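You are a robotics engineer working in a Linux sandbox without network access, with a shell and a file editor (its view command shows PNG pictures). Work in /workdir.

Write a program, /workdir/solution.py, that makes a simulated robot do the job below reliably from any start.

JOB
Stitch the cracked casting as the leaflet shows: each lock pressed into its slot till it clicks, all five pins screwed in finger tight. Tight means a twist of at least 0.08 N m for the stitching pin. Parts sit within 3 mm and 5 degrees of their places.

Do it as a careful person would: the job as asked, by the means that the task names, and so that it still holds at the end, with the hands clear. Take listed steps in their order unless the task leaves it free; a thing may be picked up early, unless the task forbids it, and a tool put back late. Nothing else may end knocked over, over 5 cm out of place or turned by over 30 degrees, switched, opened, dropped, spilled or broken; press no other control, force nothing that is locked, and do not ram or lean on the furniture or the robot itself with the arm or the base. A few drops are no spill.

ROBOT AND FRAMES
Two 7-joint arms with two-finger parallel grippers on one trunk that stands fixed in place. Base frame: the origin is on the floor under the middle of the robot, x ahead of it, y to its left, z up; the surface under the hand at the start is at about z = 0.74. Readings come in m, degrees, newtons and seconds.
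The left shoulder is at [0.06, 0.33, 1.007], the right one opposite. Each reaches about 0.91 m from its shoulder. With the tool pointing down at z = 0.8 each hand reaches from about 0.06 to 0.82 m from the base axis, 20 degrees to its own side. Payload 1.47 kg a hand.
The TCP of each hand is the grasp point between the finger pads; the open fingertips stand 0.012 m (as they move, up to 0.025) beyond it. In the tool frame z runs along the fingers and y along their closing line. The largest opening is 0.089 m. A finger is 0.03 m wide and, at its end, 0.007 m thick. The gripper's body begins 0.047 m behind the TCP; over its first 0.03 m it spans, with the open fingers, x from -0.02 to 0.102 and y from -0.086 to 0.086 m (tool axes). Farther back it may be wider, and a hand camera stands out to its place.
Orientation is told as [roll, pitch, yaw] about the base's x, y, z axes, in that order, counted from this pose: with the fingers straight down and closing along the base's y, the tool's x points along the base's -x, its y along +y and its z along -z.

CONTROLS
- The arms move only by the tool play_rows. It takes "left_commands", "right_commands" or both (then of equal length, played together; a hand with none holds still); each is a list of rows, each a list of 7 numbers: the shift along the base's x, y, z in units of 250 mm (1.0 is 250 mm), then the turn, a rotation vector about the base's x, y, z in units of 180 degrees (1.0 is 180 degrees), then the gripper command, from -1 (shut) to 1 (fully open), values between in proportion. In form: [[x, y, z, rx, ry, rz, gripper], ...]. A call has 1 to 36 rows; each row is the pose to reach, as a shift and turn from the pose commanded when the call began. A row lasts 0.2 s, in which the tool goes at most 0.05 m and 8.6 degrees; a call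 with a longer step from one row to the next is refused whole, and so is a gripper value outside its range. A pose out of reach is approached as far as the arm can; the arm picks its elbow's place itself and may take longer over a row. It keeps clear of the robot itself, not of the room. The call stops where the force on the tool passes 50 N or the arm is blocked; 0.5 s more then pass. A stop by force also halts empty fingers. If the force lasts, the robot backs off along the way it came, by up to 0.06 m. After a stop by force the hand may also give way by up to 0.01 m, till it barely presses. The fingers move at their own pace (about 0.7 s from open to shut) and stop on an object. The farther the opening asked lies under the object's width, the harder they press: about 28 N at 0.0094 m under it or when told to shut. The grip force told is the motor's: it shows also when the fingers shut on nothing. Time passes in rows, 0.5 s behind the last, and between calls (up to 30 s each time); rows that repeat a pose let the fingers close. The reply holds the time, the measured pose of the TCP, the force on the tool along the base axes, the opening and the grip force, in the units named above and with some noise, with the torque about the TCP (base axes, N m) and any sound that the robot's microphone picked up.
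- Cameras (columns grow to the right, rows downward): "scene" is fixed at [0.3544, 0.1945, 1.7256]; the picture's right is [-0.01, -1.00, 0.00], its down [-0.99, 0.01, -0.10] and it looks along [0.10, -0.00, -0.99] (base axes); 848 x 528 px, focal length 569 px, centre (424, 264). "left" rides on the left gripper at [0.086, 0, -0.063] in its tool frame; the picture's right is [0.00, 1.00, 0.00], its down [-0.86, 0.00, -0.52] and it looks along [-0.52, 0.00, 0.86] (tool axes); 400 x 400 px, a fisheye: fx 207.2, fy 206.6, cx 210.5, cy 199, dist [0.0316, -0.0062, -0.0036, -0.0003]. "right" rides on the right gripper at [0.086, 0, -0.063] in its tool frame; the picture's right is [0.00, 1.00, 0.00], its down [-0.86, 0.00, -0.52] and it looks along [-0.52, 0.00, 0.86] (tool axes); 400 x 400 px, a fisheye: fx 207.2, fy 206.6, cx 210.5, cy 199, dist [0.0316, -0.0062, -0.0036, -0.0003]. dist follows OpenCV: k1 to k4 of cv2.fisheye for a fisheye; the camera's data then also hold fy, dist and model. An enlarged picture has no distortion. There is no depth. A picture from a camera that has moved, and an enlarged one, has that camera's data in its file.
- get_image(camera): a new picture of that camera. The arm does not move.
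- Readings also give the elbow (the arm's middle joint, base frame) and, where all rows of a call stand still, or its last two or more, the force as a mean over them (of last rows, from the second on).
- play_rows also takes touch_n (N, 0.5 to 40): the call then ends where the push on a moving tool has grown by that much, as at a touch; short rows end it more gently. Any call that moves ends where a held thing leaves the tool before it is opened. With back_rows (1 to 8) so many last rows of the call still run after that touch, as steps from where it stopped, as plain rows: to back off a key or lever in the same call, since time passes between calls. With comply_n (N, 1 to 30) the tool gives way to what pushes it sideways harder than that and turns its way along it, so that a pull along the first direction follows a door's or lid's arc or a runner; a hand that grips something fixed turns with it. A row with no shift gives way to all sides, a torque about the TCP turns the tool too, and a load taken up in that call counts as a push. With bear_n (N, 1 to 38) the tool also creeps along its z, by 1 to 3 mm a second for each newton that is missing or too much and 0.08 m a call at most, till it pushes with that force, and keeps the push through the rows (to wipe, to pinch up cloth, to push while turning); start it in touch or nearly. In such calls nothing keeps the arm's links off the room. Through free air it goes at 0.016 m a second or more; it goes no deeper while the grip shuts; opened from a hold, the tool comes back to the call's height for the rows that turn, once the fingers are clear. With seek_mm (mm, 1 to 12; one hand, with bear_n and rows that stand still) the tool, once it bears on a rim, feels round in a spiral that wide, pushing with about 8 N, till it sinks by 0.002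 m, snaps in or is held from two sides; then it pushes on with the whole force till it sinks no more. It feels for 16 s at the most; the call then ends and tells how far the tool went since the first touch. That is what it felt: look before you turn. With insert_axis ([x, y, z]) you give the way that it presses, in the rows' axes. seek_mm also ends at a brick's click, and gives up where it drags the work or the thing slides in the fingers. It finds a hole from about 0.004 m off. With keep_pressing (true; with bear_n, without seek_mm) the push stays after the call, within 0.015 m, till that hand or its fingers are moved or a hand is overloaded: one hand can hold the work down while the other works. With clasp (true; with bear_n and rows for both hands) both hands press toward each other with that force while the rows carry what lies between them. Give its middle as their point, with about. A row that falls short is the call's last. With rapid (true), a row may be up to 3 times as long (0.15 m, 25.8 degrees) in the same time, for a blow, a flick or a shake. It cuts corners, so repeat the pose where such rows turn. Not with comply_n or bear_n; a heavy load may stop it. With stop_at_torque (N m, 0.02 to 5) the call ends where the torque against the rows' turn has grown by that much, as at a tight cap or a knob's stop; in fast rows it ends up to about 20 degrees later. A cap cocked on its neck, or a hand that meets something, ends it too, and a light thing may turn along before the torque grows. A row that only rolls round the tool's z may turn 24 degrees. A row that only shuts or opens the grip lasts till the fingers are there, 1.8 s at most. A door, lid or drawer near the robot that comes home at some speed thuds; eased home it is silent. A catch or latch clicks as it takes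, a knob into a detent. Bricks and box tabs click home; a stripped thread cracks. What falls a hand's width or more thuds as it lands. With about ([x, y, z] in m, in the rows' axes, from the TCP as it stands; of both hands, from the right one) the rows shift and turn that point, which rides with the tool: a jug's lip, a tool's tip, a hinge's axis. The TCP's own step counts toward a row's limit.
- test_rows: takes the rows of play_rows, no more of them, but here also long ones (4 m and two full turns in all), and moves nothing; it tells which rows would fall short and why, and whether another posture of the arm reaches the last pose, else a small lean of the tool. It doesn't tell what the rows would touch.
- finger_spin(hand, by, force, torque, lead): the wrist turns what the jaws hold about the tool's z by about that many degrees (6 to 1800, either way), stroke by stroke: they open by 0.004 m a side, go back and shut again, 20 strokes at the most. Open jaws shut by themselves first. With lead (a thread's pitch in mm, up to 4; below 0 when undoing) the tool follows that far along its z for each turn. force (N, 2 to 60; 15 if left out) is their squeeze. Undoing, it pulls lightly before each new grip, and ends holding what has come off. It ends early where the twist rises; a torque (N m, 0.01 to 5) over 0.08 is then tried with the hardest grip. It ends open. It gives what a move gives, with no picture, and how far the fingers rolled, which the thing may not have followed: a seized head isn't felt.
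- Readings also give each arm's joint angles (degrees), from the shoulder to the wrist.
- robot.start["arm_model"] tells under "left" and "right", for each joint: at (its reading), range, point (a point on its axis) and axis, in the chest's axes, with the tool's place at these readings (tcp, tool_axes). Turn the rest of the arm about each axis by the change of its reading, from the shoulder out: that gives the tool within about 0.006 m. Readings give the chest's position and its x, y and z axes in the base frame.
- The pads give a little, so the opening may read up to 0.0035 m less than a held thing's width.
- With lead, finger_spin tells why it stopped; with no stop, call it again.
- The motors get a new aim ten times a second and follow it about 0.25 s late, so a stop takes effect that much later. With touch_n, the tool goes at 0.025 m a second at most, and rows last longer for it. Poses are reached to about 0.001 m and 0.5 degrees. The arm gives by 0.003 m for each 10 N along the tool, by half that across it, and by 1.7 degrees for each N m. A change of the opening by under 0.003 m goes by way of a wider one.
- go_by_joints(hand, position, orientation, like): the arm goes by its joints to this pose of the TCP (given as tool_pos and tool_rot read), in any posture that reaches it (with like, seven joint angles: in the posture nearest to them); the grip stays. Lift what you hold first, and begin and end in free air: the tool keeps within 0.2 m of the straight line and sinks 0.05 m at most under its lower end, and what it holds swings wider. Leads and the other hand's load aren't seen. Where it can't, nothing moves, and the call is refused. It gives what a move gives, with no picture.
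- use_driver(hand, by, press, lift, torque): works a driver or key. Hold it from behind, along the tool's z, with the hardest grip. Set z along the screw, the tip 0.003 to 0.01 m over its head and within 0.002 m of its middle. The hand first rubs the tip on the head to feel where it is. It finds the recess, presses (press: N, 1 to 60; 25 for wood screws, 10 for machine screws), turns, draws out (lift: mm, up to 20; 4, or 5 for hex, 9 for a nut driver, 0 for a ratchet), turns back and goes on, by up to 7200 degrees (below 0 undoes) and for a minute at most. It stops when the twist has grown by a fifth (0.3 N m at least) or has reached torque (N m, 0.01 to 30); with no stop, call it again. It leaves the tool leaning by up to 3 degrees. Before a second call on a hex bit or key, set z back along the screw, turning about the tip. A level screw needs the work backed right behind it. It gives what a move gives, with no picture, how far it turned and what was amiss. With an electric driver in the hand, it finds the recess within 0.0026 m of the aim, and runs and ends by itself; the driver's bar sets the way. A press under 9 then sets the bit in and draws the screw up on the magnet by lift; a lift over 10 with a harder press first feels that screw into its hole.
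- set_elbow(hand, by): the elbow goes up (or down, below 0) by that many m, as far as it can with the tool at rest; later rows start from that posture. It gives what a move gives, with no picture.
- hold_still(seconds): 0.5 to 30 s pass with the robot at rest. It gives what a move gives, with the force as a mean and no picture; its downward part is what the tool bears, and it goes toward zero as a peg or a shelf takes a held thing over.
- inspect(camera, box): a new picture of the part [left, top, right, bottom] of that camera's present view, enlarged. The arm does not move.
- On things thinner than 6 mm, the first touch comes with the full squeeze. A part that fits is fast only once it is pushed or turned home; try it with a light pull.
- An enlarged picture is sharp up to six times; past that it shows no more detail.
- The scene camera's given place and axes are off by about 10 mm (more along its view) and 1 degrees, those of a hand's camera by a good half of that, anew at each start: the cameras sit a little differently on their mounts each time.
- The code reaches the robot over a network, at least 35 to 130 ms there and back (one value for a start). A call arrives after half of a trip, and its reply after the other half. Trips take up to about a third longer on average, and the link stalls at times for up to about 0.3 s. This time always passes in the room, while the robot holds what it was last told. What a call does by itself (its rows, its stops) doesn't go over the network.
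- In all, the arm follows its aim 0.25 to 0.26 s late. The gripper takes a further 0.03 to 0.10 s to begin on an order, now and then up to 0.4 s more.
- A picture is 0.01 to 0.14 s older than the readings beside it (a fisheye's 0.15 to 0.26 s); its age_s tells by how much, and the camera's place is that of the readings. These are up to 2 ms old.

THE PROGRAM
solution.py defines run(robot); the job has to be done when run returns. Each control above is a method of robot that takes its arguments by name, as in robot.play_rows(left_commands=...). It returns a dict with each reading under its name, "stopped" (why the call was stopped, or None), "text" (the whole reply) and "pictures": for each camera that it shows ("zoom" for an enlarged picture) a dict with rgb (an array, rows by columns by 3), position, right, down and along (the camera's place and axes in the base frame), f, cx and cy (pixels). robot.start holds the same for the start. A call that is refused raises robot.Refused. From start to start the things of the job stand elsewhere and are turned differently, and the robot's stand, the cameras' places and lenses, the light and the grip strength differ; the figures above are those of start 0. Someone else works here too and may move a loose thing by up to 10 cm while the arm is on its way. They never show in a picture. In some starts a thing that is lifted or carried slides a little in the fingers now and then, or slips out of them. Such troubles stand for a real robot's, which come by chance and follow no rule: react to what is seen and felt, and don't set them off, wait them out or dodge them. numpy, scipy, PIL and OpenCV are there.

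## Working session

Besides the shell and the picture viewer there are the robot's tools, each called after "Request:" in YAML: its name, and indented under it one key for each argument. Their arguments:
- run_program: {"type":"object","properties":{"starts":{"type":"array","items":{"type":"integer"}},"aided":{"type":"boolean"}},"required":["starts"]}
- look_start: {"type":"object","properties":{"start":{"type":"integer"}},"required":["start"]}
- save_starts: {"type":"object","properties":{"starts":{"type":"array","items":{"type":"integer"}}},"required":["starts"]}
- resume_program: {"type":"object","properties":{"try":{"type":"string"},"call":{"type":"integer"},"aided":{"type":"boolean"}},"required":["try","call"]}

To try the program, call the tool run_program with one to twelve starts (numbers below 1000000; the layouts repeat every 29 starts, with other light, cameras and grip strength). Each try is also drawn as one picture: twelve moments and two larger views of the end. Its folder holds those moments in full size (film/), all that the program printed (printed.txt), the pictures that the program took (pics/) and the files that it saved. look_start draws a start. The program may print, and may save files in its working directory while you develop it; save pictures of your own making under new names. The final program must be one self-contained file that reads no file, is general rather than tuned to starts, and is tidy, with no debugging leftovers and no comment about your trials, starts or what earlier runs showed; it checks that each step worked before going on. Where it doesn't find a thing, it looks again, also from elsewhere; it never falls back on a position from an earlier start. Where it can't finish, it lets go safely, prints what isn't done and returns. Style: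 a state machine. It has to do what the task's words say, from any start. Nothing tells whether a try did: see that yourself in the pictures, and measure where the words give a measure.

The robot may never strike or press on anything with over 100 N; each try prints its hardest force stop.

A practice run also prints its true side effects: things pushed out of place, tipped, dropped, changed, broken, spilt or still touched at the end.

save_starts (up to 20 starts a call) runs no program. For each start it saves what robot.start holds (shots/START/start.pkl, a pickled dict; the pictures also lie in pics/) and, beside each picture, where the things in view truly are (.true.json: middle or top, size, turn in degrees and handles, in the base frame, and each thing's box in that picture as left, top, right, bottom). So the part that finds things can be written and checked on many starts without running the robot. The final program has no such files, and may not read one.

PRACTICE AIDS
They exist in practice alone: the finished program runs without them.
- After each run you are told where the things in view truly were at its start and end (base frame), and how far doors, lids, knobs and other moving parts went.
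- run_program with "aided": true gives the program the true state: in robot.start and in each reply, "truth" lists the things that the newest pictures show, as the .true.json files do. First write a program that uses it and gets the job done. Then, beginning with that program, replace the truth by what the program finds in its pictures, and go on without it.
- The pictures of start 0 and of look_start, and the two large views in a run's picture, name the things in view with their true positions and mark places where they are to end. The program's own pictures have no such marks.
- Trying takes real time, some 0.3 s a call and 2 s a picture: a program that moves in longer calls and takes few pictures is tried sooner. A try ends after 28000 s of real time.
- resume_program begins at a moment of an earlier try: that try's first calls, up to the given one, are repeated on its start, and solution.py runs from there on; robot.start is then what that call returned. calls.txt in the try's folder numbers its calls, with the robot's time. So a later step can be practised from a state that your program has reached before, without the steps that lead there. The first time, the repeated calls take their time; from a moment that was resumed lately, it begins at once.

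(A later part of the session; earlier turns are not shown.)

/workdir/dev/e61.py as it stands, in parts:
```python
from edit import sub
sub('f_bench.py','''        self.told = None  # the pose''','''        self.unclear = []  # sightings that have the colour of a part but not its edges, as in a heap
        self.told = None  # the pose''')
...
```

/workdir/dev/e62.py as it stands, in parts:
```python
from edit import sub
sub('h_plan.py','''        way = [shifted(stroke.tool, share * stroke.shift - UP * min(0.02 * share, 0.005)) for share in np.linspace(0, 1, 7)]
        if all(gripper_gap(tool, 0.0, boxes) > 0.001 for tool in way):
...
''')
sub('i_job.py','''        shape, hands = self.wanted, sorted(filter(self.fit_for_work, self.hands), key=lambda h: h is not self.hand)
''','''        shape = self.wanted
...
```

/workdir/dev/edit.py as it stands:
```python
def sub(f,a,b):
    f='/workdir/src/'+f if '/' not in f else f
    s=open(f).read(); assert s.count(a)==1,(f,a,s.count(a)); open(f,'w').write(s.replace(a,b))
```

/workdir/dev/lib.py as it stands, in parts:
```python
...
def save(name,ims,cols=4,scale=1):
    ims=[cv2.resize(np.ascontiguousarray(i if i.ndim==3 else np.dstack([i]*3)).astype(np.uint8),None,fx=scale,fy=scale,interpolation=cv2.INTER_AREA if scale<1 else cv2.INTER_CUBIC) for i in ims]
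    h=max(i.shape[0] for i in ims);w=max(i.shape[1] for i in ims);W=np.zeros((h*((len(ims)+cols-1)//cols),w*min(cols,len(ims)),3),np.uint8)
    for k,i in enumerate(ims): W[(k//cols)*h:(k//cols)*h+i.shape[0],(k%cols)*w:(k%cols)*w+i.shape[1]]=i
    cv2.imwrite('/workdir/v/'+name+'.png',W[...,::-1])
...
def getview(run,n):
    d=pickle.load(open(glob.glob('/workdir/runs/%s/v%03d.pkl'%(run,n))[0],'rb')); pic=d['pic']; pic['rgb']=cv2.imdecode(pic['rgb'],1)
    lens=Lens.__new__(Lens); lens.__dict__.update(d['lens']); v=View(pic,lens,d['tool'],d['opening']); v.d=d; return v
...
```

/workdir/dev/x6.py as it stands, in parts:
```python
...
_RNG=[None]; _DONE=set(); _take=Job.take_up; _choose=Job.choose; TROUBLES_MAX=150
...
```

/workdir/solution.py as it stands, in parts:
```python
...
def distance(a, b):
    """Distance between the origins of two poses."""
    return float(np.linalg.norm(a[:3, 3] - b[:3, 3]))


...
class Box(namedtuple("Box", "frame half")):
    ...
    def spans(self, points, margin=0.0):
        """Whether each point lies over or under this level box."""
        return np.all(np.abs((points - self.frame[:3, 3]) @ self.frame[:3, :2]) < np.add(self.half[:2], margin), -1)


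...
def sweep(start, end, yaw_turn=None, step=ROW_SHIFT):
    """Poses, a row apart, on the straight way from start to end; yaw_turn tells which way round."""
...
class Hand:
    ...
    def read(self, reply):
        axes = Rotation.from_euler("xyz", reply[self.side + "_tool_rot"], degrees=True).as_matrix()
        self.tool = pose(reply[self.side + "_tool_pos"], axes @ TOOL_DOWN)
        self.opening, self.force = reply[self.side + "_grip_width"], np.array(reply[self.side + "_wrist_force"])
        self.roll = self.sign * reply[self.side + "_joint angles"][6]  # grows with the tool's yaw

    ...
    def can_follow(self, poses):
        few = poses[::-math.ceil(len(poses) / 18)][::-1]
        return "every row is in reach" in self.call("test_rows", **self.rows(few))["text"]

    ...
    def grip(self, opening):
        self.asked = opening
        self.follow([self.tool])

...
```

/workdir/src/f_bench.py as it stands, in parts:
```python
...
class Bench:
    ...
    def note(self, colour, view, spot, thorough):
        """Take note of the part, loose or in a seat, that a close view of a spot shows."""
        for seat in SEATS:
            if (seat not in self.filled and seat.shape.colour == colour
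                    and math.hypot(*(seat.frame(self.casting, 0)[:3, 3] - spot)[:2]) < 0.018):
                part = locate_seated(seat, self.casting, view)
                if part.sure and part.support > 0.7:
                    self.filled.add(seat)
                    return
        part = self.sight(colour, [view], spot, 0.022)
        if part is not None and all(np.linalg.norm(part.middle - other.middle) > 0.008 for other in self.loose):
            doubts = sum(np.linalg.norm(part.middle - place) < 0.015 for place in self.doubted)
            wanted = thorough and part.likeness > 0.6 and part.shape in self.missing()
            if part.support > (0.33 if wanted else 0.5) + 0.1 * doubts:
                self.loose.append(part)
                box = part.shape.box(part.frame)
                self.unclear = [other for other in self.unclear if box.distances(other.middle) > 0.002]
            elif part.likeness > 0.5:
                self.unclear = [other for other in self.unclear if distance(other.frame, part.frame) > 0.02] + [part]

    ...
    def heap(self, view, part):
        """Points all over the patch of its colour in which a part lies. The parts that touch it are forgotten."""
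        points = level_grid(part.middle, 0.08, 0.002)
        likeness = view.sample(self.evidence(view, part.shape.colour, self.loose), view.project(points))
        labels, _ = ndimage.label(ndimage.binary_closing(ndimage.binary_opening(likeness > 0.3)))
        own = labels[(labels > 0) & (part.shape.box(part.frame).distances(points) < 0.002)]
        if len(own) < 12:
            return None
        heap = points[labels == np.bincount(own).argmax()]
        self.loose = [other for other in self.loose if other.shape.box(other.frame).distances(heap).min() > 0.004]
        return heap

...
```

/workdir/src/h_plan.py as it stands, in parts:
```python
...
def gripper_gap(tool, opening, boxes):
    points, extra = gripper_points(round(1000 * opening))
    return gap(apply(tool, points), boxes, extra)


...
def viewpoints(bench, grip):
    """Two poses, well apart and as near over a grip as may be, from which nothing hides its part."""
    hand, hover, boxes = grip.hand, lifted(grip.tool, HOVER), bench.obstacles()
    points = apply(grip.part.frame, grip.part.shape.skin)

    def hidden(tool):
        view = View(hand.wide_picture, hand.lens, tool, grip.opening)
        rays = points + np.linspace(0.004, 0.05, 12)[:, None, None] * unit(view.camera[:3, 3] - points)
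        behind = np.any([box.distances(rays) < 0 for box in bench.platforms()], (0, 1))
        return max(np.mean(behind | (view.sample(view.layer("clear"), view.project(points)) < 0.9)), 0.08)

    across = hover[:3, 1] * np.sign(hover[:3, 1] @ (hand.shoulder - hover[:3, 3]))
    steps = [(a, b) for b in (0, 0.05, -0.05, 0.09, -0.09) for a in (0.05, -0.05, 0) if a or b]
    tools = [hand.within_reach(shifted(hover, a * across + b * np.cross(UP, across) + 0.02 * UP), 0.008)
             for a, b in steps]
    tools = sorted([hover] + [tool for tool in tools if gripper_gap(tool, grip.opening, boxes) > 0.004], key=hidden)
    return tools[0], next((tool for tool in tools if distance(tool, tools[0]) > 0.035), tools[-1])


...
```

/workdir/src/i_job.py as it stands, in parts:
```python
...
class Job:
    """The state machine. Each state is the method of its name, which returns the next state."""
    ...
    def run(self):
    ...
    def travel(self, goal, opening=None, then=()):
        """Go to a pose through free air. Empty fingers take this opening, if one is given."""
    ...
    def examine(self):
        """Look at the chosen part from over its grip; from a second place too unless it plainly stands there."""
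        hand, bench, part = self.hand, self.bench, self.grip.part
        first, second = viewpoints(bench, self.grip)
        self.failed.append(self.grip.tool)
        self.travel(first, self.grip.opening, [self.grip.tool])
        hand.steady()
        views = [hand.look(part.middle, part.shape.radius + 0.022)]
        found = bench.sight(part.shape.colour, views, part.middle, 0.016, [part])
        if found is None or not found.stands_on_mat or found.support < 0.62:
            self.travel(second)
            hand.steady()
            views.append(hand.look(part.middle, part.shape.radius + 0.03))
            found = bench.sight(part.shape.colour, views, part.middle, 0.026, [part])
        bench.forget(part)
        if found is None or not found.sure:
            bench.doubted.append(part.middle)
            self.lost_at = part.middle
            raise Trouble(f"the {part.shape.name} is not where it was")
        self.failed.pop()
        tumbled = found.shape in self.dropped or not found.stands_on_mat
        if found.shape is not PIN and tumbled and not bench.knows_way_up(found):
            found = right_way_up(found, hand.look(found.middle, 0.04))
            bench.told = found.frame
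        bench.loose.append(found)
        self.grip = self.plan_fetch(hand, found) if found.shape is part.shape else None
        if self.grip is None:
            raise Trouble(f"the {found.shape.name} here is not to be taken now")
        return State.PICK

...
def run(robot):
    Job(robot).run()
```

```bash
cd /workdir; awk '/== DRAG/{p=1} p&&n<32{print; n++}' runs/026_start7/log.txt | cut -c1-230; awk '/== DRAG/{p=1} p&&n<8{print; n++}' runs/026_start16/log.txt | cut -c1-200
```

```text
 1530.1 == DRAG right call 744 done 3
 1533.7    746 r play_ 8  [0.5991, -0.1505, 0.9299] [0.0, 9.9, 89.8] w 0.0887 F [0.1, 0.1, -0.3] Mz 0.0 j7 -134/-113 
 1534.8    747 r hold_   [0.5995, -0.1506, 0.93] [-0.1, 9.9, 89.8] w 0.0887 F [0.6, 0.2, 0.3] Mz 0.01 j7 -134/-113 
 1535.8    748 r hold_   [0.5995, -0.1506, 0.93] [-0.1, 9.9, 89.8] w 0.0887 F [-0.2, -0.7, 0.2] Mz -0.01 j7 -134/-113 
 1535.8    look 183 call 749 None
 1535.8    look 184 call 750 [ 0.6   -0.227  0.745]
 1535.8    plan_drag (4061, None) 5.0s
 1535.8 == CHOOSE right call 750 done 3
 1535.8 == DRAG right call 750 done 3
 1544.9    752 r play_ 11  [0.3324, -0.4991, 1.0495] [0.2, 0.1, 90.5] w 0.0887 F [-0.6, 0.1, 0.0] Mz 0.01 j7 -46/-58 
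 1546.6    754 l play_ 5  [0.4271, 0.4194, 0.9313] [0.2, 9.7, -90.2] w 0.0886 F [0.3, 0.1, 0.2] Mz -0.01 j7 92/82 
 1547.7    755 l hold_   [0.4268, 0.4195, 0.9312] [0.3, 9.7, -90.2] w 0.0886 F [0.0, -0.8, 0.0] Mz 0.01 j7 92/82 
 1547.7    look 185 call 756 None
 1547.7    look 186 call 757 [0.427 0.495 0.745]
 1547.7    plan_drag (364, ('-7.5', '(0.4105 0.4819 0.7755|180.0 0.0 30.0)', array([-0.039, -0.023,  0.   ]))) 2.5s
 1553.3    759 l play_ 9  [0.4107, 0.4833, 0.8238] [-0.2, 0.2, -149.8] w 0.0003 F [-0.3, -0.6, 0.5] Mz 0.0 j7 9/7 
 1557.3    760 l play_ 19 {'touch_n': 3} [0.4096, 0.4811, 0.7809] [-0.2, 0.2, -149.7] w 0.0003 F [0.5, -0.4, 0.2] Mz 0.05 j7 2/7 ["stopped in row 17 (left hand): the force on the tool changed by as much as was asked; the commanded
 1562.1    761 l play_ 20 {'bear_n': 5, 'insert_axis': [0.0, 0.0, -1.0]} [0.3731, 0.4595, 0.7741] [-0.1, 0.3, -149.9] w 0.0003 F [1.7, 0.9, 3.5] Mz -0.06 j7 9/8 
 1563.5    762 l play_ 4  [0.3717, 0.4593, 0.8364] [-0.1, 0.1, -149.8] w 0.0003 F [-0.4, -0.4, 0.3] Mz 0.01 j7 17/8 
 1563.5 == SEARCH left call 762 done 3
 1566.1    764 l play_ 9  [0.4064, 0.4085, 0.9302] [0.3, 9.9, -89.9] w 0.0886 F [-0.3, -0.7, 0.3] Mz -0.01 j7 91/84 
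 1567.2    765 l hold_   [0.4062, 0.4086, 0.93] [0.3, 9.8, -90.0] w 0.0886 F [0.8, -0.2, 0.5] Mz 0.01 j7 91/84 
 1567.2    look 187 call 766 None
 1567.2    look 188 call 767 [0.387 0.475 0.755]
 1567.2    locate ('medium lock (0.3860 0.4751 0.7450|90.0 0.0 28.6) like 0.91 sup 0.65', 'TRUE medium err [ 0.   0.1 -0. ] yaw 119.0 tilt 90') 0.3s
 1567.2    locate ('medium lock (0.3860 0.4751 0.7450|90.0 0.0 28.6) like 0.91 sup 0.65', 'TRUE medium err [ 0.   0.1 -0. ] yaw 119.0 tilt 90') 0.4s
 1567.2    look 189 call 768 [0.436 0.477 0.755]
 1567.2    locate ('short lock (0.4377 0.4766 0.7450|90.0 0.0 -7.5) like 0.96 sup 0.57', 'TRUE short  err [ 0.7 -0.4 -0. ] yaw -99.0 tilt 90') 0.4s
 1567.2    locate ('short lock (0.4377 0.4766 0.7450|90.0 0.0 -7.5) like 0.96 sup 0.57', 'TRUE short  err [ 0.7 -0.4 -0. ] yaw -99.0 tilt 90') 0.3s
 1567.2    map casting (0.5321 0.1699 0.7660|0.0 0.0 -0.1) leaflet (0.6562 0.2408 0.7400|0.0 0.0 3.0) rack (0.5433 -0.0620 0.7490|0.0 0.0 2.8) mat ('(0.5953 0.1919 0.7400|0.0 0.0 -0.2)', array([0.3007572, 0.374    , 0.       ])) m
 1567.2 == CHOOSE left call 768 done 3
 1567.2    grip left medium lock (0.3860 0.4751 0.7450|90.0 0.0 28.6) like 0.91 sup 0.65 cost 36.3 width 0.0160 open 0.032 pitch 0 bank 0 held [ 0.   0.  22.4] cpu 9.9
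  672.3 == DRAG right call 375 done 1
  675.7    377 r play_ 7  [0.5141, -0.1383, 0.9294] [0.1, 9.9, 90.0] w 0.0886 F [0.8, -0.9, -1.5] Mz 0.01 j7 -147/-117 
  676.8    378 r hold_   [0.5141, -0.1383, 0.9294] [0.1, 9.9, 90.0] w 0.0886 F [0.6, 0.2, -0.7] Mz 0.01 j7 -147/-117 
  676.8    look 94 call 379 None
  676.8    look 95 call 380 [ 0.513 -0.214  0.745]
  676.8    plan_drag (3590, None) 9.6s
  676.8 == CHOOSE right call 380 done 1
  676.8 == SEARCH right call 380 done 1
```

```bash
cd /workdir; cat > dev/t41.py <<'E'
from lib import *
save('d7',[cv2.resize(getview('026_start7',n).picture['rgb'],(400,400)) for n in (183,184,185,186,187,188)],3)
E
cd dev; python3 t41.py
```

```text
(no output)
```

View /workdir/v/d7.png

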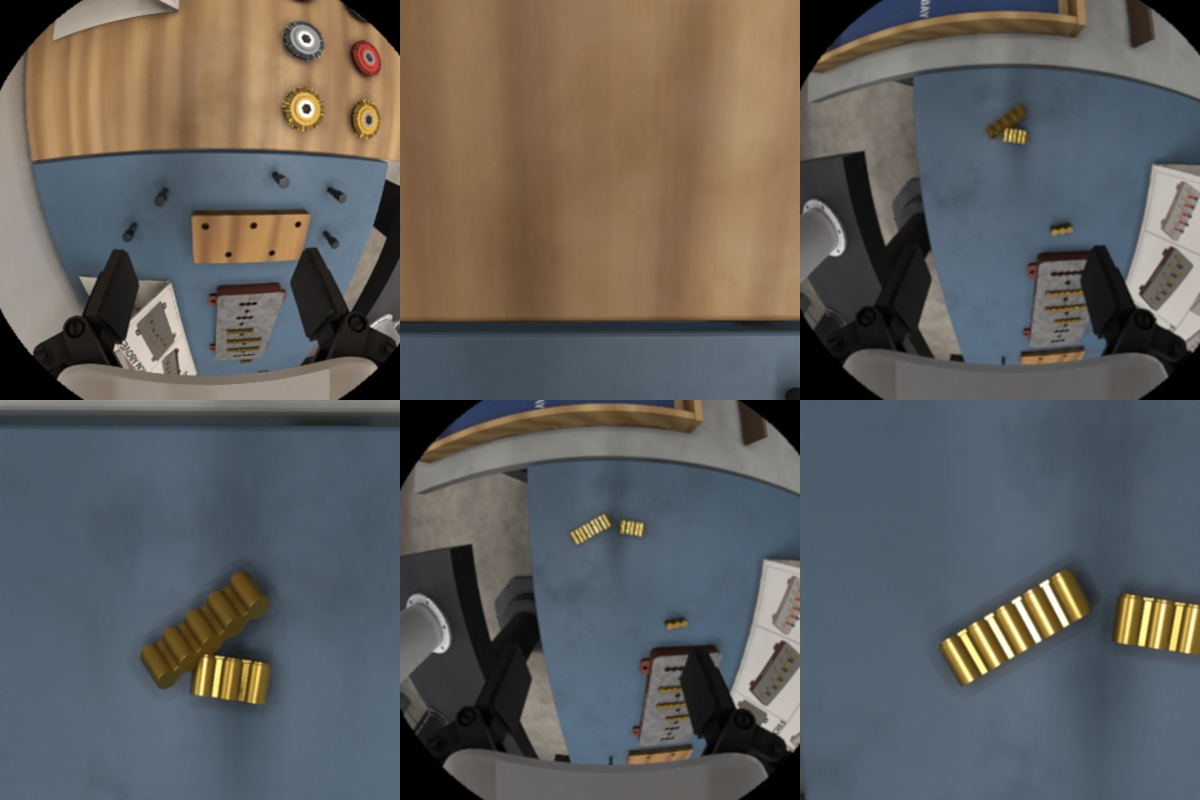

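```bash
cd /workdir; awk '$1>=735 && $1<=776' runs/026_start7/log.txt | cut -c1-330 | head -32
```

```text
  735.0    301 l play_ 8 {'touch_n': 3} [0.3638, 0.4166, 0.763] [0.1, -35.0, -120.1] w 0.076 F [0.0, -0.1, -0.3] Mz -0.01 j7 10/31 
  736.5    302 l play_ 1  [0.3638, 0.4166, 0.763] [0.1, -35.0, -120.1] w 0.0859 F [0.5, -0.1, 0.6] Mz -0.01 j7 10/31 
  737.9    303 l play_ 4  [0.3639, 0.4166, 0.8279] [0.1, -34.9, -120.1] w 0.0859 F [0.7, -0.1, 0.0] Mz -0.01 j7 17/31 
  737.9 == SEARCH left call 303 done 1
  740.5    305 l play_ 8  [0.3547, 0.328, 0.9288] [0.1, 10.2, -90.1] w 0.0888 F [-0.2, 0.4, -0.3] Mz 0.0 j7 98/99 
  741.6    306 l hold_   [0.355, 0.3279, 0.9289] [0.1, 10.0, -90.2] w 0.0888 F [-0.1, -0.1, 0.2] Mz 0.05 j7 98/98 
  741.6    look 84 call 307 None
  741.6    look 85 call 308 [0.359 0.411 0.755]
  741.6    locate ('long lock (0.3592 0.4106 0.7449|90.0 0.0 149.0) like 0.93 sup 0.72', 'TRUE long s err [ 0.2 -0.4 -0.1] yaw -121.0 tilt 90') 0.2s
  741.6    locate ('long lock (0.3592 0.4106 0.7449|90.0 0.0 149.0) like 0.93 sup 0.72', 'TRUE long s err [ 0.2 -0.4 -0.1] yaw -121.0 tilt 90') 0.2s
  741.6    map casting (0.5319 0.1700 0.7660|0.0 0.0 -0.1) leaflet (0.6562 0.2408 0.7400|0.0 0.0 3.0) rack (0.5433 -0.0620 0.7490|0.0 0.0 2.8) mat ('(0.5953 0.1919 0.7400|0.0 0.0 -0.2)', array([0.3007572, 0.374    , 0.       ])) missing []
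  741.6 == CHOOSE left call 308 done 1
  741.6    grip left long lock (0.3592 0.4106 0.7449|-90.0 0.0 149.0) like 0.93 sup 0.72 cost 24.8 width 0.0760 open 0.089 pitch 55 bank 0 held [-10.4  -0.   17.5] cpu 16.9
  741.6 == EXAMINE left call 308 done 1
  762.8    310 l play_ 8  [0.356, 0.402, 0.829] [0.0, 54.8, -120.6] w 0.0888 F [-0.1, 0.4, 0.4] Mz -0.03 j7 148/87 
  763.9    311 l hold_   [0.3561, 0.4021, 0.8291] [-0.1, 54.9, -120.6] w 0.0888 F [-0.4, 0.2, -0.1] Mz 0.03 j7 148/87 
  763.9    look 86 call 312 [0.359 0.411 0.745]
  763.9    locate ('long lock (0.3583 0.4107 0.7446|-90.0 0.0 149.1) like 0.94 sup 0.86', 'TRUE long s err [-0.7 -0.3 -0.4] yaw -121.0 tilt 90') 0.3s
  763.9    test ["left hand would fall short: row 2 (row 2: the arm would meet the robot's body; short by 0.022 m and 0.0 degrees; another posture of the arm reaches the last pos"]
  763.9    test ["left hand would fall short: row 3, 4, 5, 6, 7, 8, 9, 10, 11, 17 (row 3: the arm would meet the robot's body; short by 0.003 m and 14.0 degrees; another posture "]
  763.9    test ["left hand would fall short: row 4 (row 4: the arm would meet the robot's body; short by 0.021 m and 0.0 degrees; another posture of the arm reaches the last pos"]
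  763.9    test ["left hand would fall short: row 3, 4, 5, 6, 7, 8, 9, 10, 11, 12, 13, 14, 15, 16, 17 (row 3: the arm would meet the robot's body; short by 0.003 m and 17.0 degre"]
  763.9    test ['left hand would fall short: row 6 (row 6: joint 4 at its end (1 is at the shoulder); short by 0.019 m and 0.0 degrees; another posture of the arm reaches the la']
  763.9    test ["left hand would fall short: row 3, 4, 5, 6, 7, 8, 9, 10, 11, 12, 13, 14, 15, 16, 17, 18 (row 3: the arm would meet the robot's body; short by 0.004 m and 21.0 d"]
  766.4    319 l play_ 1  [0.3558, 0.4028, 0.8704] [-0.1, 54.8, -120.7] w 0.0888 F [-0.9, 0.0, -0.7] Mz 0.05 j7 129/87 
  767.4    320 l play_ 2  [0.3569, 0.403, 0.9493] [0.1, 54.9, -120.7] w 0.0888 F [-0.1, -0.2, -0.2] Mz 0.02 j7 104/87 
  768.2    321 l play_ 1  [0.3568, 0.4033, 0.9492] [0.0, 55.1, -120.6] w 0.0888 F [-0.5, -0.3, 0.7] Mz 0.02 j7 105/87 
  770.9    322 l go_by  {'position': [0.42, 0.25, 1.0], 'orientation': [0, 0, 180], 'like': [0, -20, 0, 130, 0, 70, 0]} [0.4203, 0.2498, 1.0] [-0.1, -0.2, 179.9] w 0.0888 F [0.1, 0.3, 0.2] Mz -0.01 j7 10/12 
  772.0    323 l hold_   [0.4198, 0.2499, 0.9999] [-0.1, -0.1, -180.0] w 0.0888 F [0.0, 0.0, -0.2] Mz 0.02 j7 10/13 
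  773.1    324 l hold_   [0.4199, 0.2499, 0.9999] [-0.1, -0.1, -180.0] w 0.0888 F [0.4, -0.4, 0.5] Mz 0.0 j7 10/13 
  773.1    test ['left hand would fall short: row 10, 11 (row 10: joint 4 at its end (1 is at the shoulder); short by 0.023 m and 7.0 degrees; another posture of the arm reaches ']
  773.1    test ['left hand would fall short: row 10, 11 (row 10: joint 4 at its end (1 is at the shoulder); short by 0.023 m and 7.0 degrees; another posture of the arm reaches ']
```

```bash
cd /workdir; ls -ld --time-style=full-iso runs/026_start*/film.png | cut -c30-; cat > dev/e63.py <<'E'
from edit import sub
sub('h_plan.py','''    """Two poses, well apart and as near over a grip as may be, from which nothing hides its part."""''',
'''    """Poses over a grip and round about, first those from which nothing hides its part."""''')
sub('h_plan.py','''    tools = sorted([hover] + [tool for tool in tools if gripper_gap(tool, grip.opening, boxes) > 0.004], key=hidden)
    return tools[0], next((tool for tool in tools if distance(tool, tools[0]) > 0.035), tools[-1])
''','''    return sorted([hover] + [tool for tool in tools if gripper_gap(tool, grip.opening, boxes) > 0.004], key=hidden)
''')
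sub('i_job.py','''        first, second = viewpoints(bench, self.grip)
''','''        first, *others = viewpoints(bench, self.grip)
''')
sub('i_job.py','''            self.travel(second)
''','''            self.travel(next((tool for tool in others
                              if distance(tool, first) > 0.035 and hand.can_follow(sweep(hand.tool, tool))), first))
''')
sub('f_bench.py','''            elif part.likeness > 0.5:
''','''            elif part.likeness > 0.5 and self.mat.spans(part.middle):
''')
sub('f_bench.py','''        if len(own) < 12:
            return None
        heap = points[labels == np.bincount(own).argmax()]
''','''        heap = points[labels == np.bincount(own).argmax()] if len(own) else ()
        if not 12 <= len(heap) <= 900:
            return None
''')
E
cd dev; python3 e63.py; cd ..
python3 - <<'E'
s=open('/workdir/dev/x6.py').read()
s=s.replace("Job(robot).run()","\n    if _OPT.get('mix'):\n        _OPT.update([dict(modes='bbbccd',upto=6),dict(modes='abbccd',drop='6,7,8,9,10')][_RNG[0].integers(2)])\n    Job(robot).run()").replace("; \n","\n")
open('/workdir/dev/x6.py','w').write(s)
E
python3 dev/build.py final; python3 dev/lint.py; python3 dev/build.py +x6.py mix=1; tail -6 solution.py
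```

```text
408 1970-01-01 00:00:00.000000000 +0000 runs/026_start0/film.png
839 1970-01-01 00:00:00.000000000 +0000 runs/026_start10/film.png
737 1970-01-01 00:00:00.000000000 +0000 runs/026_start16/film.png
278 1970-01-01 00:00:00.000000000 +0000 runs/026_start2/film.png
502 1970-01-01 00:00:00.000000000 +0000 runs/026_start4/film.png
176 1970-01-01 00:00:00.000000000 +0000 runs/026_start7/film.png
2173 lines
layer? layer_gold_edge
layer? layer_steel_edge
undefined set()
2291 lines
_wrap('plan_drag', lambda r,a: (len(a[2]), r and ('%.1f'%r.cost,_f(r.tool),np.round(r.shift,3))))
def run(robot):
    _RNG[0]=np.random.default_rng(int(robot.start['pictures']['scene']['rgb'].astype(np.int64).sum())%100003)
    if _OPT.get('mix'):
        _OPT.update([dict(modes='bbbccd',upto=6),dict(modes='abbccd',drop='6,7,8,9,10')][_RNG[0].integers(2)])
    Job(robot).run()
```

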